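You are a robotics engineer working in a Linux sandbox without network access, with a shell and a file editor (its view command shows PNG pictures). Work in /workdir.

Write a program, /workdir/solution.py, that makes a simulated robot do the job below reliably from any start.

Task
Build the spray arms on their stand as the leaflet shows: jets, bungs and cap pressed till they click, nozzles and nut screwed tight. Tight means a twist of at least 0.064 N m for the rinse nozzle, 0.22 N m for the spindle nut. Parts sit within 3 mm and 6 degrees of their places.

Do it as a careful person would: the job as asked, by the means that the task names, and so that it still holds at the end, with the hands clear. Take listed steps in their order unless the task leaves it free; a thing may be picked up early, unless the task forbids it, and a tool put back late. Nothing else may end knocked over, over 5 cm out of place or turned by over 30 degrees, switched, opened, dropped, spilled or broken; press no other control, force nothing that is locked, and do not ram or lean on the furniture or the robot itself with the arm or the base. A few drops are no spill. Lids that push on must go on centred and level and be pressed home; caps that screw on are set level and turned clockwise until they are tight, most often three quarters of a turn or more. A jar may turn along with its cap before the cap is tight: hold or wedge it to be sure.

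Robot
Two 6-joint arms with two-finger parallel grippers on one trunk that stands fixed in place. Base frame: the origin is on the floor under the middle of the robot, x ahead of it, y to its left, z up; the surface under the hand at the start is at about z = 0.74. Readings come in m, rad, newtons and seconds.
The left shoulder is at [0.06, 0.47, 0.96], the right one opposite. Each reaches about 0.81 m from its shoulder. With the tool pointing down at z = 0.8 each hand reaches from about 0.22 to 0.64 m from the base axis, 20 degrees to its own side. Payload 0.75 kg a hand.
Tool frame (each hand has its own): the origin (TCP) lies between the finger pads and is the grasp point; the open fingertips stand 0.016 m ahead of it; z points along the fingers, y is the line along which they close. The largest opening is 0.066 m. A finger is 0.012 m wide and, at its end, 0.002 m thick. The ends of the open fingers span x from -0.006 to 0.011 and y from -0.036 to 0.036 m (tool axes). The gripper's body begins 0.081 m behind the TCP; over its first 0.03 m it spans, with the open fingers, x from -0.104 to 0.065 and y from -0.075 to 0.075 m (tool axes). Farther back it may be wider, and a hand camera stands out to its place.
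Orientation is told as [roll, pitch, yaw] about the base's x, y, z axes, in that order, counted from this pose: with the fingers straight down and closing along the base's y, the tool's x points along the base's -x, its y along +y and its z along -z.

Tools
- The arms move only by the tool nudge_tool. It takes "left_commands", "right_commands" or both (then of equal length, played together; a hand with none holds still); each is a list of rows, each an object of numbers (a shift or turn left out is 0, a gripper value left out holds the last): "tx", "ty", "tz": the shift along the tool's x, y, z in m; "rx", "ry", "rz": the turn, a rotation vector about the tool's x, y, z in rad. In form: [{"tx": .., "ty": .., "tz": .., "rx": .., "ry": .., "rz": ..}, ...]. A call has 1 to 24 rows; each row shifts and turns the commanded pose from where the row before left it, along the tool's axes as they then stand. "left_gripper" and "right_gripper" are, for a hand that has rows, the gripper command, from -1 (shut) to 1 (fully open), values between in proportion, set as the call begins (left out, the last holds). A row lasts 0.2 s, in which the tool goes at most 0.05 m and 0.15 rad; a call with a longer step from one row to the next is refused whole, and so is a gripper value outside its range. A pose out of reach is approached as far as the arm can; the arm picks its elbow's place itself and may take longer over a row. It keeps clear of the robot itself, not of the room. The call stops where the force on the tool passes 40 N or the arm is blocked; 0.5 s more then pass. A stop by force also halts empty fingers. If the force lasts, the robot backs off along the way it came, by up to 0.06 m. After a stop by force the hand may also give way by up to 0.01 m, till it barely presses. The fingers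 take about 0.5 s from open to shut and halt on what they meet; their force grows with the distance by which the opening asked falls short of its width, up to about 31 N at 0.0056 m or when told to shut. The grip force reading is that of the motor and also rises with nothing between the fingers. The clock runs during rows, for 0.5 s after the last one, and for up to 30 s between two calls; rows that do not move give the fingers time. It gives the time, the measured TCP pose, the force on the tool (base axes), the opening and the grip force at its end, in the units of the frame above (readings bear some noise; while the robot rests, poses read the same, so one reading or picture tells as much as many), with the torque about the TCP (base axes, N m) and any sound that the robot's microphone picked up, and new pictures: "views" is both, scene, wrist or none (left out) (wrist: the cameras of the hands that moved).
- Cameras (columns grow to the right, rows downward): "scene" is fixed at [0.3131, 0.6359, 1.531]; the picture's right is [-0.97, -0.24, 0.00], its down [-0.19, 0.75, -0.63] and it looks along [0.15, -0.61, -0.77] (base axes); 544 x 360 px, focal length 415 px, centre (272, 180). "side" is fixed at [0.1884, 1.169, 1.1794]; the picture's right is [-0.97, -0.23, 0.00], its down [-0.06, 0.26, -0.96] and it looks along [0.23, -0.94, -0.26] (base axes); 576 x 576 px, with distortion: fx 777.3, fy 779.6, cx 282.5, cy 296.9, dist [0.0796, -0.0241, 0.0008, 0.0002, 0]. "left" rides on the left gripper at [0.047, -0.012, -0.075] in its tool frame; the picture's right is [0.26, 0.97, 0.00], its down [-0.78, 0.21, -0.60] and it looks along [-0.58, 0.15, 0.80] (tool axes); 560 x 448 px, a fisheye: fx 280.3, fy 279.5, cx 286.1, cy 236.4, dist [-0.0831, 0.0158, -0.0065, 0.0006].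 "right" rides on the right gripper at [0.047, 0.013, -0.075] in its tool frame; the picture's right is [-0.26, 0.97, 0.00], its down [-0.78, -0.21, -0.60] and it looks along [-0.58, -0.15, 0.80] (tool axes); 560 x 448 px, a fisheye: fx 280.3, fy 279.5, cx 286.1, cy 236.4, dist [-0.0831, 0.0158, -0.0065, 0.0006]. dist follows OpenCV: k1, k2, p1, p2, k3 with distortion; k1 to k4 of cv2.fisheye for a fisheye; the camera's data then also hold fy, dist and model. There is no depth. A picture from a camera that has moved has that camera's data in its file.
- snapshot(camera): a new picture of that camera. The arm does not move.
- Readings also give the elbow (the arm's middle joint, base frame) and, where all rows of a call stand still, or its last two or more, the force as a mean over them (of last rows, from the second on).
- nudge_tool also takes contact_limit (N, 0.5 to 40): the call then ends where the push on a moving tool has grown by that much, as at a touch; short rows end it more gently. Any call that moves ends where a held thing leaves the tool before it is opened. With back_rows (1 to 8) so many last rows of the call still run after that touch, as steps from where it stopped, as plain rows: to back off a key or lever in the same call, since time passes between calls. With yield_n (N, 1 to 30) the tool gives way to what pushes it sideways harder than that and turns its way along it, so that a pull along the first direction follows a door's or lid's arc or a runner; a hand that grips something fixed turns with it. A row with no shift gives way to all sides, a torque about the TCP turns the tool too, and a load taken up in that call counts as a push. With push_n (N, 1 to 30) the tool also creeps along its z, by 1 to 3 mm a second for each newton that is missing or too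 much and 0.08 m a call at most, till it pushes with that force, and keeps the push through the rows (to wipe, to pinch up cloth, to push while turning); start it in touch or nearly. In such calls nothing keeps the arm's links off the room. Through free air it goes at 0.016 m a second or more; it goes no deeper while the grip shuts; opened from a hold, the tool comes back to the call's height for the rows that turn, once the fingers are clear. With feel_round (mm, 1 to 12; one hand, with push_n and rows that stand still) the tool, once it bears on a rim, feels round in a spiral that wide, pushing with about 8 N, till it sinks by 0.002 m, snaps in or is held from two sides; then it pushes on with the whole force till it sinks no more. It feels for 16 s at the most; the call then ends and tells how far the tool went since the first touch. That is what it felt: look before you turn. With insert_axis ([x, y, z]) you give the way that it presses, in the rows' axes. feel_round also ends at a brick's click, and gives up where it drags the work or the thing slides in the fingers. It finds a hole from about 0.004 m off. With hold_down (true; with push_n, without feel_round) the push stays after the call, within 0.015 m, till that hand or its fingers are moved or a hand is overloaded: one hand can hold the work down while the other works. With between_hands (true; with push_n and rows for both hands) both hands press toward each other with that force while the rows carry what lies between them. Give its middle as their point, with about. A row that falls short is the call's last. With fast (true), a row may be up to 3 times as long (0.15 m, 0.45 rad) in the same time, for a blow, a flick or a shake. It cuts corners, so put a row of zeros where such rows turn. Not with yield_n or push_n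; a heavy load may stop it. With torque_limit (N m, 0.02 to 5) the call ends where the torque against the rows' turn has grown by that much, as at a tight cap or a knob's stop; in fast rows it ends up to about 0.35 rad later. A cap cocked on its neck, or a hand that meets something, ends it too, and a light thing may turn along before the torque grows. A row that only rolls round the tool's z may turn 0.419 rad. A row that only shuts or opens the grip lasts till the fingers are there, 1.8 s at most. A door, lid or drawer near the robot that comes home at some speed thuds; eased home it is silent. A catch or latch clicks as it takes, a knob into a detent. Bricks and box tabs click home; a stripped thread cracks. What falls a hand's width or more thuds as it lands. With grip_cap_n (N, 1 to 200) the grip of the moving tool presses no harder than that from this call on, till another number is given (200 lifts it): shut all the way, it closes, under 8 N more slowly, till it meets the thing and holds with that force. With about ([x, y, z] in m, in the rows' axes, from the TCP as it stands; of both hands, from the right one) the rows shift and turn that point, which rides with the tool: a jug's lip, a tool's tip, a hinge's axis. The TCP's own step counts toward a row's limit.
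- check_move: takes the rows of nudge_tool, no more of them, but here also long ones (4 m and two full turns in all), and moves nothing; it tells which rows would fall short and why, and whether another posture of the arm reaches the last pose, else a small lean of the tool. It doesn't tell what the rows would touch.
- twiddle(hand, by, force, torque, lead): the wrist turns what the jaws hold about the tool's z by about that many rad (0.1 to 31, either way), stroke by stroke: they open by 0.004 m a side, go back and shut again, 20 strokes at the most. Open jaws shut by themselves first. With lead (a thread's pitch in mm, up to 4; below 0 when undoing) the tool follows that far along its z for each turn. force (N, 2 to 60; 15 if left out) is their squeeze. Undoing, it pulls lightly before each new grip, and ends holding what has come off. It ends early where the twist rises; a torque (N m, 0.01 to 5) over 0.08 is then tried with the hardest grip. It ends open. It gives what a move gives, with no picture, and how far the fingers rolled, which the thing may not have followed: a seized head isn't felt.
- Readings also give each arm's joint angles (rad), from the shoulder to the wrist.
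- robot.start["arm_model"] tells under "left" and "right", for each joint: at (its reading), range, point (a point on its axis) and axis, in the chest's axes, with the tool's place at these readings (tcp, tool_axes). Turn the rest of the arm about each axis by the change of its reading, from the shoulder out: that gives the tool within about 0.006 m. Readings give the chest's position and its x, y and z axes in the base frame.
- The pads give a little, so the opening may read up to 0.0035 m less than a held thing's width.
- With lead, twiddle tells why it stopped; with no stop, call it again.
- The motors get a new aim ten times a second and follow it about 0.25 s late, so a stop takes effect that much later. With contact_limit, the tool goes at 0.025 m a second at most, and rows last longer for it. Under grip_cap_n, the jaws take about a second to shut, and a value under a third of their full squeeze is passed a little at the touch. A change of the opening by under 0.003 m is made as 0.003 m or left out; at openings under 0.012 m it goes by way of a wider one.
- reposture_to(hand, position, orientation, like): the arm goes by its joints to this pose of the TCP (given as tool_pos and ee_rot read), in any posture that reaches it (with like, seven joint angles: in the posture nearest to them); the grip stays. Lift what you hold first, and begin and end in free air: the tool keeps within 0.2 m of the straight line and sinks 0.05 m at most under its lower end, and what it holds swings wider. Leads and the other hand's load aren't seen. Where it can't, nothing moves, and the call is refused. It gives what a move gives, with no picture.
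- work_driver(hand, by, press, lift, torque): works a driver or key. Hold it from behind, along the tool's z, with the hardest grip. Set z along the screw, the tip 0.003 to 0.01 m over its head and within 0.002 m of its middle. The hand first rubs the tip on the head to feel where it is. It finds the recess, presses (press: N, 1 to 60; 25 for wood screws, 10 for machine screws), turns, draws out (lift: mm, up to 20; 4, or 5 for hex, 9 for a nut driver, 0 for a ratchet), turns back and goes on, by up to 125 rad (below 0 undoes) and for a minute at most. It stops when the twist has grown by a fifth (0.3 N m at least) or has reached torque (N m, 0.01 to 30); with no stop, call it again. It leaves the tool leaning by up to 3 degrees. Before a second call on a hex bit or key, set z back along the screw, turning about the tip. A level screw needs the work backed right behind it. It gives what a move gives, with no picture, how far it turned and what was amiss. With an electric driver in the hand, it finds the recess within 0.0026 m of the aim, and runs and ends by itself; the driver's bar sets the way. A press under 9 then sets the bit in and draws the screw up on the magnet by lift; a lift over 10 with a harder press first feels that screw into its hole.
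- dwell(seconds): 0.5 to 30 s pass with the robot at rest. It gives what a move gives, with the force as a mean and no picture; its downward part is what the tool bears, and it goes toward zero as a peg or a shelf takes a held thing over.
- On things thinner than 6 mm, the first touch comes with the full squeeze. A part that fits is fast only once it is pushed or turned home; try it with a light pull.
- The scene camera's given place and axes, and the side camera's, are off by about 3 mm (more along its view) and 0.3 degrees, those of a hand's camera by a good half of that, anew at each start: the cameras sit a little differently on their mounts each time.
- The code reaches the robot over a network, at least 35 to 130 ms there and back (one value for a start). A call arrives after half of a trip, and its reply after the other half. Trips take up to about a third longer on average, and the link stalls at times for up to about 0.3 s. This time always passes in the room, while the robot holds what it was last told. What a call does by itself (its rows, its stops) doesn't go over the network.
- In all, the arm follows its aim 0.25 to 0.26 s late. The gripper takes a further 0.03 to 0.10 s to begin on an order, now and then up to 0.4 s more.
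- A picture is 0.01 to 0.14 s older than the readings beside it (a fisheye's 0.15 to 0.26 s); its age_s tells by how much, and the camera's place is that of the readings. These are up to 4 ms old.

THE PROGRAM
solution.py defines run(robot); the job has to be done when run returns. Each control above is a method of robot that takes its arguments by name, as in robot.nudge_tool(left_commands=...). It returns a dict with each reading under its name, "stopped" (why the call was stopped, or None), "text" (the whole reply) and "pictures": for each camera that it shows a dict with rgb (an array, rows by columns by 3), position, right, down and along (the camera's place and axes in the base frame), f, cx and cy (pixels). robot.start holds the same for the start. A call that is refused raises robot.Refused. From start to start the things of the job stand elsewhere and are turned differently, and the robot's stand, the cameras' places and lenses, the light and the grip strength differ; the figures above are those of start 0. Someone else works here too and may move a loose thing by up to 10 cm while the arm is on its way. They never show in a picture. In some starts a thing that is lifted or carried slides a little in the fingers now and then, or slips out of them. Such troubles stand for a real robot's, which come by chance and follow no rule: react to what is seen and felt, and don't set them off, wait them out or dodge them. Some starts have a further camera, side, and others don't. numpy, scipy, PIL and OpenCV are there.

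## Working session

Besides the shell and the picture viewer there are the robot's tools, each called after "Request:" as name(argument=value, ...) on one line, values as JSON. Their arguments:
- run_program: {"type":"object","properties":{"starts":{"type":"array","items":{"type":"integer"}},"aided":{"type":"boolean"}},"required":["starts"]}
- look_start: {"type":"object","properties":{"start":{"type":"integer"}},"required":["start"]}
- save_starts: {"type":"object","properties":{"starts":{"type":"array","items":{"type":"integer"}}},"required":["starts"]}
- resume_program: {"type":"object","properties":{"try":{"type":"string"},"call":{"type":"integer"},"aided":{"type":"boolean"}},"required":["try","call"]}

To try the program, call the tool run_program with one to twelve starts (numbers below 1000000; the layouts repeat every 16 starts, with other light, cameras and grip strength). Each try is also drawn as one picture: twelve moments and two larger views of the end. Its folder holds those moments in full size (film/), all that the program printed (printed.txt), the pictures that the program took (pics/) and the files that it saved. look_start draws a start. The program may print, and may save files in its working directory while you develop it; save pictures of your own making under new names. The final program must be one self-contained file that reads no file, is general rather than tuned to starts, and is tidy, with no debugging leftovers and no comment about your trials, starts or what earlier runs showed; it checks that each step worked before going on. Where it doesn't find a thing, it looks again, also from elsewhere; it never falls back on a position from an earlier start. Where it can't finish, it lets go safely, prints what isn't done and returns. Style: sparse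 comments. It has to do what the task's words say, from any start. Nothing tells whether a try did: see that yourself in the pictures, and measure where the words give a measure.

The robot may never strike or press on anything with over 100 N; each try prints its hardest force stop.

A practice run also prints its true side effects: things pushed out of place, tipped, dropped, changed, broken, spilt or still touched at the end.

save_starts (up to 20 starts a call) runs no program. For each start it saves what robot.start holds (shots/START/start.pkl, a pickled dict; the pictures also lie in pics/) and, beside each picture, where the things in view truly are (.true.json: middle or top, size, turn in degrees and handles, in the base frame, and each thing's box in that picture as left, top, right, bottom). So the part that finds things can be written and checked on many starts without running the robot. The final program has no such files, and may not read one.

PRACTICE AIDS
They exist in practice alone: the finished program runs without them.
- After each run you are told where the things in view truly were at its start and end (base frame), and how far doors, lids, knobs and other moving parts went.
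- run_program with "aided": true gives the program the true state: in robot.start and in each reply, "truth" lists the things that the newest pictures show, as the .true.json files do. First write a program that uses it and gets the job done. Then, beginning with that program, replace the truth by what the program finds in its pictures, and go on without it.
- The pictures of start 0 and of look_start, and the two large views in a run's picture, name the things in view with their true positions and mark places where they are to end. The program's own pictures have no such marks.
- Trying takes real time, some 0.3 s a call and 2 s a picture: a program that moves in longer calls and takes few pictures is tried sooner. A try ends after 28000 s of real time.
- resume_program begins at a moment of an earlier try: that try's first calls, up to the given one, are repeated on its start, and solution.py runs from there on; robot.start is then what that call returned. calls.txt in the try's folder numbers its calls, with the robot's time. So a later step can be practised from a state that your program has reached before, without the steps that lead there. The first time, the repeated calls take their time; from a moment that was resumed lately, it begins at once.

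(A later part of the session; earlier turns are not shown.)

```bash
cd /workdir && ls && wc -l src/*.py exp/*.py dev.py build.py && cat build.py && cat src/a_base.py src/b_shape.py
```

```text
build.py
cal1.py
cal2.py
cal3.py
cal4.py
cal5.py
cal6.py
cal7.py
cal8.py
calib0.pkl
calib13.pkl
calib9.pkl
dev.py
exp
feas.py
fing.pkl
fing.py
fing2.py
fing3.py
geo.py
kin.py
mont.py
old
pics
plot.py
poses.pkl
runs
shots
solution.py
src
start0
t1.py
t10.py
t11.py
t12.py
t2.py
t3.py
t4.py
t5.py
t6.py
t7.py
t8.py
t9.py
tr.py
und.py
v
vis0.py
zoom.py
  112 src/a_base.py
   82 src/b_shape.py
  205 src/c_eye.py
   48 src/d_chain.py
  164 src/e_arm.py
  117 src/f_models.py
   77 src/g_cal.py
   21 src/h_look.py
   38 exp/common.py
   32 exp/e1.py
   13 exp/e10.py
   12 exp/e11.py
   25 exp/e12.py
   18 exp/e13.py
   19 exp/e2.py
   41 exp/e3.py
   27 exp/e4.py
   25 exp/e5.py
   34 exp/e6.py
   21 exp/e7.py
   15 exp/e8.py
   11 exp/e9.py
   28 exp/s1.py
  165 exp/tools.py
   84 dev.py
    4 build.py
 1438 total
import glob,sys
parts=[open(f).read().rstrip('\n')+'\n' for f in sorted(glob.glob('/workdir/src/[a-y]*.py'))]
parts+=[open(f).read() for f in sys.argv[1:]]
open('/workdir/solution.py','w').write('\n\n'.join(parts))
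"""Builds the spray arm set on its stand, in the order of the leaflet."""
import cv2
import numpy as np
from scipy import ndimage
from scipy.spatial.transform import Rotation

MM = 1e-3
DEG = np.pi / 180
TABLE = 0.74
EX, EY, EZ = np.eye(3)
DOWN = np.diag([-1.0, 1.0, -1.0])
norm = np.linalg.norm
cv2.setNumThreads(1)


class Trouble(Exception):
    """A step did not work out."""


def unit(v):
    return v / (norm(v, axis=-1, keepdims=True) + 1e-12)


def turn(v):
    return cv2.Rodrigues(np.asarray(v, float))[0]


def turn_of(R):
    return Rotation.from_matrix(R).as_rotvec()


def spin(axis, angle):
    """Turns about a coordinate axis, for one angle or an array of them."""
    i, j = (axis + 1) % 3, (axis + 2) % 3
    R = np.zeros(np.shape(angle) + (3, 3))
    R[..., axis, axis] = 1
    R[..., i, i] = R[..., j, j] = np.cos(angle)
    R[..., j, i] = np.sin(angle)
    R[..., i, j] = -R[..., j, i]
    return R


def nearest_turn(M):
    U, _, V = np.linalg.svd(M)
    return U @ V


def turn_between(a, b):
    c = np.cross(a, b)
    if norm(c) < 1e-9:
        return np.eye(3) if a @ b > 0 else turn(np.pi * unit(np.cross(a, [0.6, 0.8, 0.01])))
    return turn(unit(c) * np.arctan2(norm(c), a @ b))


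def frame(p=(0, 0, 0), R=np.eye(3)):
    T = np.zeros(np.broadcast_shapes(np.shape(p)[:-1], R.shape[:-2]) + (4, 4))
    T[..., :3, :3], T[..., :3, 3], T[..., 3, 3] = R, p, 1
    return T


def flat(x, y, z, yaw):
    return frame((x, y, z), spin(2, yaw))


def inv(T):
    return frame(-T[:3, :3].T @ T[:3, 3], T[:3, :3].T)


def apply(T, P):
    return np.asarray(P) @ T[:3, :3].T + T[:3, 3]


def moved(T, d):
    """T shifted by d[:3] and turned by d[3:] about its own origin, in the outer axes."""
    M = T.copy()
    M[:3, 3] += d[:3]
    M[:3, :3] = turn(d[3:]) @ T[:3, :3]
    return M


def raised(T, height):
    return frame(T[..., :3, 3] + EZ * height, T[..., :3, :3])


def gap(A, B):
    return np.r_[A[:3, 3] - B[:3, 3], turn_of(A[:3, :3] @ B[:3, :3].T)]


def heading(v):
    return np.arctan2(v[..., 1], v[..., 0])


def along(a):
    return np.stack([np.cos(a), np.sin(a), np.zeros(np.shape(a))], -1)


def wrap(a, period=2 * np.pi):
    return (a + period / 2) % period - period / 2


def grid(*axes):
    return [a.ravel() for a in np.meshgrid(*axes, indexing="ij")]


def attitude(yaw, tilt):
    """The tool pointing down and by tilt toward the heading yaw. The fingers close level, across that heading."""
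    return spin(2, yaw) @ spin(1, -tilt) @ DOWN


def tool_at(point, R, offset):
    """The tool poses of attitude R that have their point offset at the given point."""
    return frame(point - (R @ np.asarray(offset)[..., None])[..., 0], R)
class Shape:
    """A thing's edges (to fit to pictures) and its solids (which hide edges), in its own frame."""

    def __init__(self):
        self.points, self.tangents, self.weights = np.zeros((0, 3)), np.zeros((0, 3)), np.zeros(0)
        self.limbs, self.boxes, self.drums = [], [], []

    def add(self, points, tangents, weight):
        self.points = np.vstack([self.points, points])
        self.tangents = np.vstack([self.tangents, tangents])
        self.weights = np.r_[self.weights, np.broadcast_to(weight, len(points))]

    def line(self, a, b, step=4 * MM, weight=1.0):
        a, b = np.array(a, float), np.array(b, float)
        n = max(1, int(round(norm(b - a) / step)))
        self.add(a + np.outer((np.arange(n) + 0.5) / n, b - a), np.tile(unit(b - a), (n, 1)), weight)

    def path(self, corners, **how):
        for a, b in zip(corners, corners[1:]):
            self.line(a, b, **how)

    def circle(self, r, z, at=(0, 0), n=24, weight=1.0, arc=(0, 2 * np.pi)):
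        a = arc[0] + (np.arange(n) + 0.5) * (arc[1] - arc[0]) / n
        c, s = np.cos(a), np.sin(a)
        self.add(np.c_[at[0] + r * c, at[1] + r * s, np.full(n, z)], np.c_[-s, c, 0 * a], weight)

    def drum(self, r0, z0, r1, z1, at=(0, 0), n=6, weight=1.0):
        self.drums.append((at[0], at[1], min(r0, r1), z0, z1))
        if n:
            self.limbs.append((at[0], at[1], r0, z0, r1, z1, n, weight))

    def box(self, lo, hi):
        self.boxes.append((np.minimum(lo, hi), np.maximum(lo, hi)))

    def with_parts(self, parts):
        """A copy that also holds upright round shapes, given with their places."""
        s = Shape()
        s.boxes = self.boxes
        for shape, (x, y, z) in [(self, (0, 0, 0))] + list(parts):
            s.add(shape.points + (x, y, z), shape.tangents, shape.weights)
            s.drums += [(a + x, b + y, r, z0 + z, z1 + z) for a, b, r, z0, z1 in shape.drums]
            s.limbs += [(a + x, b + y, r0, z0 + z, r1, z1 + z, n, w) for a, b, r0, z0, r1, z1, n, w in shape.limbs]
        return s

    def edges(self, eye):
        """Edge points, their directions and weights, as seen from the point eye."""
        P, D, W = [self.points], [self.tangents], [self.weights]
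        for x, y, r0, z0, r1, z1, n, weight in self.limbs:
            d = np.hypot(eye[0] - x, eye[1] - y)
            c = (r0 + (r1 - r0) * (eye[2] - z0) / (z1 - z0)) / max(d, 1e-6)
            if abs(c) > 0.9:
                continue
            for side in (-1, 1):
                u = along(np.arctan2(eye[1] - y, eye[0] - x) + side * np.arccos(c))
                a, b = u * r0 + (x, y, z0), u * r1 + (x, y, z1)
                P.append(a + np.outer((np.arange(n) + 0.5) / n, b - a))
                D.append(np.tile(unit(b - a), (n, 1)))
                W.append(np.full(n, weight))
        return np.vstack(P), np.vstack(D), np.concatenate(W)

    def hides(self, eye, P, grow=-0.15 * MM):
        """Which of the points lie behind one of the solids."""
        d = P - eye
        d = np.where(np.abs(d) < 1e-9, 1e-9, d)
        hidden = np.zeros(len(P), bool)
        for lo, hi in self.boxes:
            a, b = (lo - grow - eye) / d, (hi + grow - eye) / d
            t0, t1 = np.minimum(a, b).max(1), np.maximum(a, b).min(1)
            hidden |= (t0 < t1) & (t0 < 1) & (t1 > 0)
        A = d[:, 0] ** 2 + d[:, 1] ** 2
        for x, y, r, z0, z1 in self.drums:
            ox, oy = eye[0] - x, eye[1] - y
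            B = ox * d[:, 0] + oy * d[:, 1]
            disc = B * B - A * (ox * ox + oy * oy - (r + grow) ** 2)
            root = np.sqrt(np.maximum(disc, 0))
            a, b = (z0 - grow - eye[2]) / d[:, 2], (z1 + grow - eye[2]) / d[:, 2]
            t0 = np.maximum((-B - root) / A, np.minimum(a, b))
            t1 = np.minimum((-B + root) / A, np.maximum(a, b))
            hidden |= (disc > 0) & (t0 < t1) & (t0 < 1) & (t1 > 0)
        return hidden
```

```bash
cd /workdir && cat src/c_eye.py src/d_chain.py
```

```text
FINGER = [np.array(piece) * MM for piece in (
    [(8.4, 0, 15.7), (-1.6, 0, 15.7), (8.4, 2.2, 15.7), (-1.6, 2.2, 15.7), (-26.5, 7, -54), (-26.5, 24, -54),
     (18.5, 5.4, -36), (17.5, 22.5, -31), (19, 6, -62), (19, 24, -62)],
    [(x, y, z) for y in (5.5, 24.5) for x, z in ((18, -35), (23, -39.5), (25.5, -45), (25, -52), (20, -58), (20, -85),
                                                   (-25, -85), (-25, -60))])]


class Eye:
    """A picture and its camera, whose pose is T. room tells each pixel's distance from what the camera can't see."""

    def __init__(self, picture, T):
        self.rgb, self.T = picture["rgb"], T
        self.k = picture["dist"] if picture.get("model") == "fisheye" else None
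        self.f = np.array([picture["f"], picture.get("fy", picture["f"])])
        self.c = np.array([picture["cx"], picture["cy"]])
        self.size = np.array(self.rgb.shape[1::-1])
        tone = cv2.GaussianBlur(255 * ((self.rgb.astype(np.float32) + 6) / 261) ** 0.7, (0, 0), 0.6)
        self.tone = np.round(tone).astype(np.uint8)
        self.distances = None
        self.mask([])

    def mask(self, solids):
        """Shuts out the picture's rim and convex solids, given by their corners in the camera's frame."""
        seen = np.full(self.rgb.shape[:2], self.k is None, np.uint8)
        cv2.circle(seen, np.round(self.c).astype(int).tolist(), int(0.985 * self.f[0]), 1, -1)
        seen[:2], seen[-2:], seen[:, :2], seen[:, -2:] = 0, 0, 0, 0
        t = np.linspace(0, 1, 12, endpoint=False)[None, :, None]
        for C in solids:
            C = C / np.maximum(C[:, 2:], 2 * MM) * (1, 1, 0) + EZ
            hull = unit(C[cv2.convexHull(C[:, :2].astype(np.float32), returnPoints=False)[:, 0]])
            outline = (hull[:, None] * (1 - t) + np.roll(hull, -1, 0)[:, None] * t).reshape(-1, 3)
            cv2.fillPoly(seen, [np.round(self.pixels(outline)).astype(np.int32)], 0)
        self.room = np.minimum(cv2.distanceTransform(seen, cv2.DIST_L2, 3), 255).astype(np.uint8)

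    def pixels(self, C):
        if self.k is None:
            return C[..., :2] / np.maximum(C[..., 2:], MM) * self.f + self.c
        r = np.hypot(C[..., 0], C[..., 1]) + 1e-12
        t = np.arctan2(r, C[..., 2])
        return C[..., :2] * (t * self.stretch(np.minimum(t, 1.5)) / r)[..., None] * self.f + self.c

    def stretch(self, t):
        t2, k = t * t, self.k
        return 1 + t2 * (k[0] + t2 * (k[1] + t2 * (k[2] + t2 * k[3])))

    def project(self, P):
        return self.pixels(apply(inv(self.T), np.atleast_2d(P)))

    def rays(self, uv):
        d = (np.atleast_2d(uv) - self.c) / self.f
        r = np.hypot(d[:, 0], d[:, 1]) + 1e-12
        t = np.arctan(r)
        for _ in range(0 if self.k is None else 8):
            t = r / self.stretch(np.minimum(t, 1.5))
        return np.c_[d * (np.sin(t) / r)[:, None], np.cos(t)]

    def on_level(self, uv, z):
        d = self.rays(uv) @ self.T[:3, :3].T
        return self.T[:3, 3] + d * ((z - self.T[2, 3]) / np.minimum(d[:, 2], -1e-3))[:, None]

    @staticmethod
    def sample(image, uv):
        uv = np.asarray(uv, np.float32)
        found = cv2.remap(image, uv.reshape(len(uv), -1, 2), None, cv2.INTER_LINEAR)
        return found.reshape(uv.shape[:-1] + image.shape[2:]).astype(np.float32)

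    def clear(self, uv, margin=3.0):
        return self.sample(self.room, uv) > margin if len(uv) else np.zeros(0, bool)

    def edge_distances(self):
        """For eight edge directions, each pixel's distance in tenths from the nearest such edge."""
        if self.distances is None:
            smooth = cv2.GaussianBlur(self.tone.astype(np.float32), (0, 0), 0.8)
            gx, gy = cv2.Sobel(smooth, cv2.CV_32F, 1, 0), cv2.Sobel(smooth, cv2.CV_32F, 0, 1)
            best = (gx * gx + gy * gy).argmax(2)[..., None]
            gx, gy = (np.take_along_axis(g, best, 2)[..., 0] for g in (gx, gy))
            edge = cv2.Canny(gx.astype(np.int16), gy.astype(np.int16), 22, 48, L2gradient=True) > 0
            edge &= self.room > 2
            angle = np.arctan2(gy, gx)
            self.distances = np.zeros((8,) + edge.shape, np.uint8)
            for k in range(8):
                free = np.ones(edge.shape, np.uint8)
                free[edge] = np.abs(wrap(angle[edge] - k * np.pi / 8, np.pi)) > 0.3
                self.distances[k] = np.minimum(10 * cv2.distanceTransform(free, cv2.DIST_L2, 3), 255)
        return self.distances

    def crossings(self, uv, normal, reach):
        """Offsets along the normals at which the colour changes most, and how strongly."""
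        s = np.arange(-reach - 1, reach + 1.01, 0.5)
        line = uv[:, None] + normal[:, None] * s[None, :, None]
        side = (normal[:, ::-1] * (-1, 1))[:, None]
        profile = sum(self.sample(self.tone, line + k * side) for k in (-1, 0, 1)) / 3
        g = norm(profile[:, 2:] - profile[:, :-2], axis=2)
        a, b, c = g[:, :-2], g[:, 1:-1], g[:, 2:]
        peak = np.where((b >= a) & (b > c) & (self.sample(self.room, line[:, 2:-2]) > 1.5), b, 0)
        top = np.argsort(-peak, 1)[:, :3]
        offset = s[2:-2] + 0.25 * (a - c) / np.minimum(a - 2 * b + c, -1e-6)
        return np.take_along_axis(offset, top, 1), np.take_along_axis(peak, top, 1)


class Sight:
    """The visible edges of a shape in a picture; pose(x) is the shape's pose in the camera's frame."""

    def __init__(self, eye, shape, pose, covers=lambda x: ()):
        self.eye, self.shape, self.pose, self.covers = eye, shape, pose, covers

    def select(self, x):
        T = self.pose(x)
        origin = inv(T)[:3, 3]
        P, D, W = self.shape.edges(origin)
        C = apply(T, P)
        uv = self.eye.pixels(C)
        keep = self.eye.clear(uv) & (C[:, 2] > 5 * MM)
        keep[keep] = ~self.shape.hides(origin, P[keep])
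        for shape, U in self.covers(x):
            U = inv(U)
            keep[keep] = ~shape.hides(U[:3, 3], apply(U, C[keep]), 0.6 * MM)
        t = self.eye.pixels(apply(T, P + 1e-4 * D)) - uv
        keep &= norm(t, axis=1) * norm(C, axis=1) > 0.15 * 1e-4 * self.eye.f[0]
        self.P, self.weight, self.normal = P[keep], W[keep], unit(t[keep])[:, ::-1] * (1, -1)
        return len(self.P)

    def pixels(self, x):
        return self.eye.pixels(apply(self.pose(x), self.P))

    def slopes(self, x, steps):
        uv = self.pixels(x)
        return uv, np.stack([(self.pixels(x + d) - uv) / norm(d) for d in np.diag(steps)], 2)


class Fit:
    """Lays the edges of shapes on pictures. The unknowns x start at zero and have the given spread."""

    def __init__(self, sights, spread):
        self.sights = sights
        self.prior = np.diag(np.square(spread)) if np.ndim(spread) == 1 else spread
        self.steps = np.full(len(self.prior), 1e-5)
        self.x = np.zeros(len(self.prior))
        self.cov, self.share, self.count, self.rms = self.prior, 0.0, 0, np.inf

    def search(self, rounds=2, tries=2500):
        """Rough search over the whole spread."""
        rng = np.random.default_rng(0)
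        information = np.linalg.inv(self.prior)
        root = np.linalg.cholesky(self.prior)
        for k in range(rounds):
            terms = []
            for s in self.sights:
                if s.select(self.x):
                    pick = rng.permutation(len(s.P))[:160]
                    uv, J = s.slopes(self.x, self.steps)
                    bins = np.round(np.arctan2(s.normal[:, 1], s.normal[:, 0]) * 8 / np.pi).astype(int) % 8
                    terms.append((s.eye, uv[pick], J[pick].astype(np.float32), bins[pick],
                                  s.weight[pick] * len(s.P) / len(pick)))
            if not terms:
                return self
            total = sum(t[4].sum() for t in terms)
            X = self.x + rng.standard_normal((tries, len(self.x))) @ root.T * (1.0 if k == 0 else 0.35)
            X[0] = self.x
            for cap in (9, 6, 4, 3, 2.5):
                cost = 0.0015 * np.einsum("ij,jk,ik->i", X, information, X)
                for eye, uv, J, bins, weight in terms:
                    at = uv[:, :, None] + 0.5 + J @ (X - self.x).T.astype(np.float32)
                    u = np.clip(at[:, 0], 0, eye.size[0] - 1).astype(int)
                    v = np.clip(at[:, 1], 0, eye.size[1] - 1).astype(int)
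                    d = np.minimum(eye.edge_distances()[bins[:, None], v, u] / (10 * cap), 1)
                    cost = cost + weight @ np.where(eye.room[v, u] > 2, d, 0.75) / total
                best = X[np.argsort(cost)[:25]]
                local = np.cov(best.T) + 0.002 * self.prior
                noise = rng.standard_normal((tries // 3, len(self.x))) @ np.linalg.cholesky(np.atleast_2d(local)).T
                X = np.vstack([best, best[rng.integers(0, 25, len(noise))] + 0.4 * noise])
            self.x = best[0]
        return self

    def refine(self, reaches=(5, 3, 2)):
        information = np.linalg.inv(self.prior)
        for reach in reaches:
            seen = [s for s in self.sights if s.select(self.x)]
            if not seen:
                self.share, self.count = 0.0, 0
                return self
            found = []
            for s in seen:
                uv, J = s.slopes(self.x, self.steps)
                found.append((np.einsum("ij,ijk->ik", s.normal, J), s.weight, *s.eye.crossings(uv, s.normal, reach)))
            J, weight, offset, strength = (np.concatenate(part) for part in zip(*found))
            rows, step = np.arange(len(J)), np.zeros(len(self.x))
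            for scale in np.geomspace(0.7 * reach, max(0.22 * reach, 0.5), 5):
                miss = offset - (J @ step)[:, None]
                pick = (np.minimum(strength, 60) / (1 + (miss / scale) ** 2)).argmax(1)
                r, g = miss[rows, pick], strength[rows, pick]
                w = weight * np.clip((g - 3) / 12, 0, 1) / (1 + (r / scale) ** 2) ** 2 / max(scale, 0.8) ** 2
                H = J.T @ (J * w[:, None]) + information
                step = step + np.linalg.solve(H, J.T @ (w * r) - information @ (self.x + step))
            self.x = self.x + step
            hit = (np.abs(r) < 1.0) & (g > 5)
            self.cov, self.count = np.linalg.inv(H), int(hit.sum())
            self.share = float(weight @ hit / weight.sum())
            self.rms = float(np.sqrt(np.mean(r[hit] ** 2))) if hit.any() else np.inf
            self.hits = np.split(hit, np.cumsum([len(s.P) for s in seen])[:-1])
            for s, h in zip(seen, self.hits):
                s.hit = h
        return self


class Chain:
    """An arm's geometry. Joints: heading, upper arm from upright, elbow, forearm roll, wrist pitch, wrist roll."""

    LOW = np.array([-2.9, -1.5, 0.25, -2.9, 0.2, -2.95])
    HIGH = np.array([2.9, 1.38, 2.8, 2.9, 2.14, 2.95])

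    def __init__(self, model, chest):
        point = np.array(model["point"])
        self.shoulder = point[1] + chest
        self.upper, self.fore = norm(point[3] - point[1]), norm(point[5] - point[3])
        self.hand = norm(model["tcp"] - point[5])
        self.used = [i for i, (low, high) in enumerate(model["range"]) if high > low]
        q = self.joints(frame(model["tcp"] + chest, nearest_turn(np.array(model["tool_axes"]).T)))
        self.signs = np.sign((self.links(q)[1] * np.array(model["axis"])[self.used]).sum(1))
        self.zero = q - self.signs * np.array(model["at"])[self.used]

    def from_readings(self, angles):
        return self.zero + self.signs * np.array(angles)[self.used]

    def links(self, q):
        R, p, axes, points = np.eye(3), self.shoulder, [], []
        for angle, axis, length in zip(q, (EZ, EY, EY, EZ, EY, EZ), (0, self.upper, self.fore, 0, 0, self.hand)):
            axes.append(R @ axis)
            points.append(p)
            R = R @ turn(axis * angle)
            p = p + R[:, 2] * length
        return frame(p, R), np.array(axes), np.array(points)

    def pose(self, q):
        return self.links(q)[0]

    def jacobian(self, q, at=None):
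        T, axes, points = self.links(q)
        return np.vstack([np.cross(axes, (T[:3, 3] if at is None else at) - points).T, axes.T])

    def joints(self, T):
        """The joint positions for one pose or an array of them, with the wrist bent the usual way."""
        d = T[..., :3, 3] - self.hand * T[..., :3, 2] - self.shoulder
        cosine = ((d * d).sum(-1) - self.upper ** 2 - self.fore ** 2) / (2 * self.upper * self.fore)
        bend = np.arccos(np.clip(cosine, -1, 1))
        lift = np.arctan2(norm(d[..., :2], axis=-1), d[..., 2])
        lift = lift - np.arctan2(self.fore * np.sin(bend), self.upper + self.fore * np.cos(bend))
        M = spin(1, -lift - bend) @ spin(2, -heading(d)) @ T[..., :3, :3]
        return np.stack([heading(d), lift, bend, heading(M[..., 2]), np.arccos(np.clip(M[..., 2, 2], -1, 1)),
                         np.arctan2(M[..., 2, 1], -M[..., 2, 0])], -1)

    def slack(self, q):
        return np.minimum(q - self.LOW, self.HIGH - q).min(-1)
```

```bash
cd /workdir && cat src/e_arm.py src/f_models.py
```

```text
class Arm:
    """Moves a hand to true poses, allowing for the calibration and for the joints' friction."""

    BAND = np.array([1.9, 2.3, 7.0, 2.5, 3.8, 3.0]) * 1e-3
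    SAG = np.array([0, 0.0395, 0.030, 0.06, 0.06, 0])
    STIFFNESS = np.array([68.0, 270.0, 220.0, 60.0, 130.0, 12.0])

    def __init__(self, robot, side):
        self.robot, self.side = robot, side
        self.chain = Chain(robot.start["arm_model"][side], np.array(robot.start["chest position"]))
        self.offsets, self.trim = np.zeros(6), np.eye(4)
        self.take(robot.start)
        picture = robot.start["pictures"][side]
        self.mount = inv(self.reading) @ camera_pose(picture)
        self.aim, self.bias, self.lean = self.q.copy(), np.zeros(6), np.zeros(6)
        self.weight = 0.0

    def take(self, reply):
        side, self.reply = self.side, reply
        self.reading = frame(reply[side + "_tool_pos"],
                             Rotation.from_euler("xyz", reply[side + "_ee_rot"]).as_matrix() @ DOWN)
        q = self.chain.from_readings(reply[side + "_joint angles"])
        J = self.chain.jacobian(q)
        noise = np.diag([0.25] * 3 + [1.2] * 3) ** 2
        self.q = q + J.T @ np.linalg.solve(J @ J.T + noise, gap(self.reading, self.chain.pose(q)))
        self.opening = reply[side + "_grip_width"]

    def pose_at(self, q):
        return self.chain.pose(q + self.offsets) @ self.trim

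    @property
    def pose(self):
        return self.pose_at(self.q)

    def eye(self):
        eye = Eye(self.reply["pictures"][self.side], self.pose @ self.mount)
        eye.arm, eye.q, eye.opening = self, self.q, self.opening
        eye.mask(self.fingers(self.opening))
        return eye

    def fingers(self, opening):
        return [apply(inv(self.mount), (piece + EY * opening / 2) * (1, side, 1)) for side in (-1, 1) for piece in FINGER]

    def joints(self, T):
        return self.chain.joints(T @ inv(self.trim)) - self.offsets

    def give(self, q, force, point=(0, 0, 0)):
        """How far the joints' aims have to lead for a point of the tool to push with this force."""
        return force @ self.chain.jacobian(q, apply(self.chain.pose(q), point))[:3] / self.STIFFNESS

    def friction(self, q):
        """The middle and the half width of the band of leads within which the joints stay at rest."""
        T = self.chain.pose(q)
        lead = self.SAG * self.chain.jacobian(q, T[:3, 3] - 0.12 * T[:3, 2])[2]
        if self.weight:
            lead = lead + self.give(q, EZ * self.weight)
        return lead + self.bias, self.BAND + np.abs(lead) * (0, 0.6, 0, 0, 0, 0)

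    def lead(self, q):
        return self.friction(q)[0]

    def sync(self):
        """Makes the commanded pose a known one again, without moving."""
        self.aim, self.lean = self.q + self.lead(self.q), np.zeros(6)
        T = self.chain.pose(self.aim)
        self.take(self.robot.reposture_to(
            hand=self.side, position=T[:3, 3].tolist(), like=list(self.reply[self.side + "_joint angles"]),
            orientation=Rotation.from_matrix(T[:3, :3] @ DOWN).as_euler("xyz").tolist()))

    def send(self, aims, opening=None, look=False, **more):
        """Plays the joint aims, one to a row."""
        if opening is not None:
            more[self.side + "_gripper"] = float(np.clip(opening / (33 * MM) - 1, -1, 1))
        rows, last = [], self.chain.pose(self.aim)
        for q in aims:
            T = self.chain.pose(q)
            step = inv(last) @ T
            rows.append(dict(zip(("tx", "ty", "tz", "rx", "ry", "rz"),
                                 np.r_[step[:3, 3], turn_of(step[:3, :3])].tolist())))
            last = T
        self.sounds = ""
        for first in range(0, len(rows), 24):
            views = {"views": "wrist"} if look and first + 24 >= len(rows) else {}
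            self.take(self.robot.nudge_tool(**{self.side + "_commands": rows[first:first + 24]}, **more, **views))
            self.sounds += str(self.reply.get("heard") or "")
            if self.reply["stopped"]:
                self.aim, self.lean = self.q + self.lead(self.q), np.zeros(6)
                raise Trouble(f"the {self.side} arm was stopped: {self.reply['stopped']}")
        self.aim = aims[-1]

    def follow(self, path, rest=0, learn=True, push=0.0, **more):
        """Goes through the joint positions. Each aim leads by the dead band on the side that the joint moves to."""
        aims, last, begin = [], self.q, self.q
        lead, band = self.friction(self.q)
        lean = np.clip((self.aim - self.q - lead) / band, -1, 1)
        for q in path:
            lean = np.clip(lean + (q - last) / 0.0005, -1, 1)
            lead, band = self.friction(q)
            aims.append(q + lead + lean * band + (self.give(q, -EZ * push) if push else 0))
            last = q
        self.send(split(self.chain, self.aim, aims, 2.9 if more.get("fast") else 1) + aims[-1:] * rest, **more)
        self.lean = lean
        if learn:
            ran = (np.abs(lean) == 1) & ((self.q - begin) * lean > 0.002)
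            self.bias += np.where(ran, 0.08 * np.clip(path[-1] - self.q, -0.01, 0.01), 0)

    def line(self, goal, speed=0.03, start=None):
        start = self.pose if start is None else start
        d = gap(goal, start)
        return [self.joints(moved(start, d * s)) for s in eased(max(norm(d[:3]), 0.25 * norm(d[3:])), speed)]

    def arc(self, goal, speed=0.044, start=None):
        start = self.q if start is None else start
        d = self.joints(goal) - start
        size = max(norm(goal[:3, 3] - self.pose_at(start)[:3, 3]), 0.33 * np.abs(d[:5]).max(), 0.25 * abs(d[5]))
        return [start + d * s for s in eased(size, speed)]

    def creep(self, point, shift, rows=1, **more):
        """Shifts a point of the tool a little with the three big joints; the wrist, which sticks, stays at rest."""
        J = self.chain.jacobian(self.q + self.offsets, apply(self.pose, point))[:3, :3]
        dq = np.r_[np.linalg.solve(J, shift), 0, 0, 0]
        way = np.sign(dq) * (np.abs(dq) > 0.0005)
        lead, band = self.friction(self.q)
        slack = self.q + lead + way * band - self.aim
        start = self.aim + np.where(way * slack > 0, slack, 0) * np.where(way != self.lean, 1, 0.5)
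        self.send([start + dq * np.abs(way) * (k + 1) / rows for k in range(rows)], **more)
        self.lean = np.where(way != 0, way, self.lean)

    def settle(self, point, goal, tolerance=(0.6 * MM, 1.2 * MM), tries=6):
        """Brings a point of the tool to the goal, within a level and an upright tolerance."""
        for k in range(tries + 1):
            miss = goal - apply(self.pose, point)
            if k == tries or (norm(miss[:2]) < tolerance[0] and abs(miss[2]) < tolerance[1]):
                return miss
            self.creep(point, miss * (0.8, 0.8, 0.8 if abs(miss[2]) > 0.6 * tolerance[1] else 0))

    def grip(self, opening, rest=0, **more):
        self.send([self.aim] * (1 + rest), opening, **more)


def camera_pose(picture):
    return frame(picture["position"], nearest_turn(np.array([picture["right"], picture["down"], picture["along"]]).T))


def eased(length, speed):
    """Shares of a way, one to a row, that slow down toward its end."""
    left, step = [0.0], max(0.2 * speed, min(speed, 1.5 * MM))
    while left[-1] + 1.3 * step < length:
        left.append(left[-1] + step)
        step = min(2.5 * step, speed)
    return [1 - d / max(length, 1e-9) for d in left[::-1]]


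def split(chain, start, aims, scale=1):
    """The aims, with more of them put in where a step is too long for one row."""
    out = []
    for q in aims:
        d = gap(chain.pose(q), chain.pose(start))
        n = int(max(norm(d[:3]) / 0.045, norm(d[3:]) / 0.135, np.abs(q - start).max() / 0.2) / scale) + 1
        out += [start + (q - start) * (k + 1) / n for k in range(n)]
        start = q
    return out


def finger_shape():
    s = Shape()
    for a, b, step, weight in (((-0.5, 0, 15.7), (7.2, 0, 15.7), 0.8, 1.5),
                               ((-2.42, 0.19, 13), (-23.4, 6, -45), 2, 1),
                               ((8.59, 3.01, 13.5), (16.89, 21, -28), 2, 1),
                               ((1.74, 1.95, -8), (-26.95, 6.16, -45), 3, 0.3),
                               ((2.99, 2.56, -8), (7.62, 4.54, -30), 3, 0.5)):
        s.line(np.array(a) * MM, np.array(b) * MM, step * MM, weight)
    return s


def stand_shape():
    """The low cradles lie on the x axis, the high ones on the y axis."""
    s = Shape()
    half, top = 110 * MM, 6 * MM
    corners = np.array([(1, 1, 0), (-1, 1, 0), (-1, -1, 0), (1, -1, 0), (1, 1, 0)]) * half
    s.path(corners + EZ * top, step=5 * MM)
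    s.path(corners, step=5 * MM, weight=0.4)
    s.box(corners[2], corners[0] + EZ * top)
    for u, v, wide, outer, inner, seat, ear in ((EX, EY, 21.3, 21.7, 17.4, 30, 39.7), (EY, EX, 15.4, 15.9, 11.2, 68, 77.8)):
        for end in (-1, 1):
            def at(a, b, z):
                return (end * u * (89.25 + 5.85 * a) + v * b + EZ * z) * MM
            s.box(at(-1, -wide, 6), at(1, wide, seat))
            for k in (-1, 1):
                s.box(at(-1, k * wide, seat), at(1, k * (inner + wide) / 2, (seat + ear) / 2))
                for b, z, weight in ((outer, ear, 1), (inner, seat, 1), (wide, 6, 0.5)):
                    s.line(at(-1, k * b, z), at(1, k * b, z), 3 * MM, weight)
                s.line(at(k, -inner, seat), at(k, inner, seat))
                s.line(at(k, -wide, 6), at(k, wide, 6), weight=0.5)
                for a in (-1, 1):
                    s.path([at(a, k * wide, 6), at(a, k * wide, seat), at(a, k * outer, ear), at(a, k * inner, seat)])
    s.drum(21.6 * MM, top, 21.6 * MM, 18.5 * MM, n=3, weight=0.5)
    s.drum(19.2 * MM, 18.5 * MM, 19.2 * MM, 22.4 * MM, n=0)
    s.drum(5.85 * MM, 22.4 * MM, 5.85 * MM, 91.3 * MM, n=16, weight=0.5)
    s.drum(4.9 * MM, 91.3 * MM, 4.9 * MM, 119.8 * MM, n=8, weight=0.5)
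    for r, z, n, weight in ((21.6, 6, 24, 0.5), (21.6, 18.5, 24, 0.5), (19.2, 22.5, 36, 1), (5.85, 91.3, 12, 0.5),
                            (3.9, 120.7, 12, 1)):
        s.circle(r * MM, z * MM, n=n, weight=weight)
    return s


def lathe(profile, marks=(), faint=()):
    """A round thing from its outline (radius, height in mm) and further circles that show on it."""
    s = Shape()
    outline = np.array(profile) * MM
    for (r0, z0), (r1, z1) in zip(outline, outline[1:]):
        if z1 > z0:
            s.drum(r0, z0, r1, z1, n=int((z1 - z0) / (1.8 * MM)))
    for k, (r, z) in enumerate(list(profile) + list(marks)):
        s.circle(r * MM, z * MM, n=int(np.clip(3 * r, 10, 32)), weight=0.25 if k in faint else 1.0)
    return s


def bar(length, width, height, holes):
    s = Shape()
    x, y, h = length / 2 * MM, width / 2 * MM, height * MM
    corners = np.array([(x, y, 0), (-x, y, 0), (-x, -y, 0), (x, -y, 0), (x, y, 0)])
    s.box(corners[2], corners[0] + EZ * h)
    s.path(corners + EZ * h, step=5 * MM)
    s.path(corners, step=5 * MM, weight=0.3)
    s.circle(6.3 * MM, h, n=16)
    for at, r in holes:
        for end in (-1, 1):
            s.circle(r * MM, h, (end * at * MM, 0), n=14)
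    return s


def tray(collars, pegs=()):
    s = Shape()
    x, y, r, z = 163 * MM, 99.7 * MM, 13 * MM, 4.5 * MM
    for k, (u, v) in enumerate(((1, 1), (-1, 1), (-1, -1), (1, -1))):
        s.circle(r, z, (u * (x - r), v * (y - r)), 4, arc=(k * np.pi / 2, (k + 1) * np.pi / 2))
    s.box((-x, -y, 0), (x, y, 4 * MM))
    for k in (-1, 1):
        s.line((r - x, k * y, z), (x - r, k * y, z), 7 * MM)
        s.line((k * x, r - y, z), (k * x, y - r, z), 7 * MM)
    for a, b, outer, inner in np.array(collars) * MM:
        s.drum(outer, 4 * MM, outer, 13 * MM, (a, b), 0)
        s.circle(outer, 13 * MM, (a, b), 14, 0.6)
        s.circle(inner, 13 * MM, (a, b), 10, 0.6)
        s.circle(outer, 4 * MM, (a, b), 14, 0.3)
    for at in np.reshape(pegs, (-1, 2)) * MM:
        s.drum(13 * MM, 4 * MM, 13 * MM, 11 * MM, at, 0)
        s.drum(5 * MM, 11 * MM, 5 * MM, 17 * MM, at, 0)
    return s


class Kind:
    """A kind of part. Its frame lies in the middle of its underside; hold is the height at which it is gripped."""

    def __init__(self, name, width, height, hold, shape, stem=0, length=0):
        self.name, self.shape = name, shape
        self.width, self.height, self.hold, self.stem, self.length = (v * MM for v in (width, height, hold, stem, length))


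JET = Kind("jet", 15, 21, 15.5, lathe([(2.8, 0), (4.1, 2.4), (4.1, 8), (7.45, 8), (7.45, 19), (5.5, 21)],
                                      [(2.4, 21)], [1]), 8)
BUNG = Kind("bung", 22, 21, 15.5, lathe([(4.5, 0), (5.8, 2.4), (5.8, 8), (10.9, 8), (10.9, 19), (9, 21)], (), [1]), 8)
NOZZLE = Kind("nozzle", 19, 21, 15.5, lathe([(2.6, 0), (3.9, 2.4), (3.9, 8), (9.45, 8), (9.45, 19), (7.5, 21)],
                                            [(1, 21)], [1]), 8)
RING = Kind("ring", 32, 8, 5, lathe([(16, 0), (16, 8)], [(6.4, 8)]))
SPACER = Kind("spacer", 21.5, 20, 12, lathe([(10.6, 0), (10.6, 20)], [(6.8, 20)], [0]))
NUT = Kind("nut", 35, 16, 12, lathe([(14, 0), (14, 4), (17.3, 4), (17.3, 15.3), (16.3, 16)], [(5.5, 16)], [0, 1, 3]))
CAP = Kind("cap", 18, 16, 8, lathe([(8.8, 0), (8.8, 8.4), (9, 12.4), (7, 14.4), (3, 15.8)], (), [3, 4]))
WIDE = Kind("wide arm", 32, 18, 11, bar(300, 32.3, 18, [(40, 4.3), (72, 4.3), (104, 4.3), (136, 6.1)]), length=300)
NARROW = Kind("narrow arm", 20, 14, 9, bar(264, 20.2, 14, [(58, 4.1), (118, 4.1)]), length=264)
STAND = Kind("stand", 220, 121, 0, stand_shape(), length=220)
TRAYS = (Kind("tray", 200, 4, 0, tray([(x, y, 8.6, 4.7) for x in (-75, -25, 25) for y in (-59.5, -14.5)]
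                                      + [(80, y, 10.5, 6.6) for y in (-59.5, -14.5)]), length=326),
         Kind("tray", 200, 4, 0, tray([(x, y, 8.1, 4.5) for x in (-100, -55) for y in (60, 12)],
                                      [(0, 64), (0, 10)]), length=326))


class Thing:
    def __init__(self, kind, T):
        self.kind, self.T = kind, T
```

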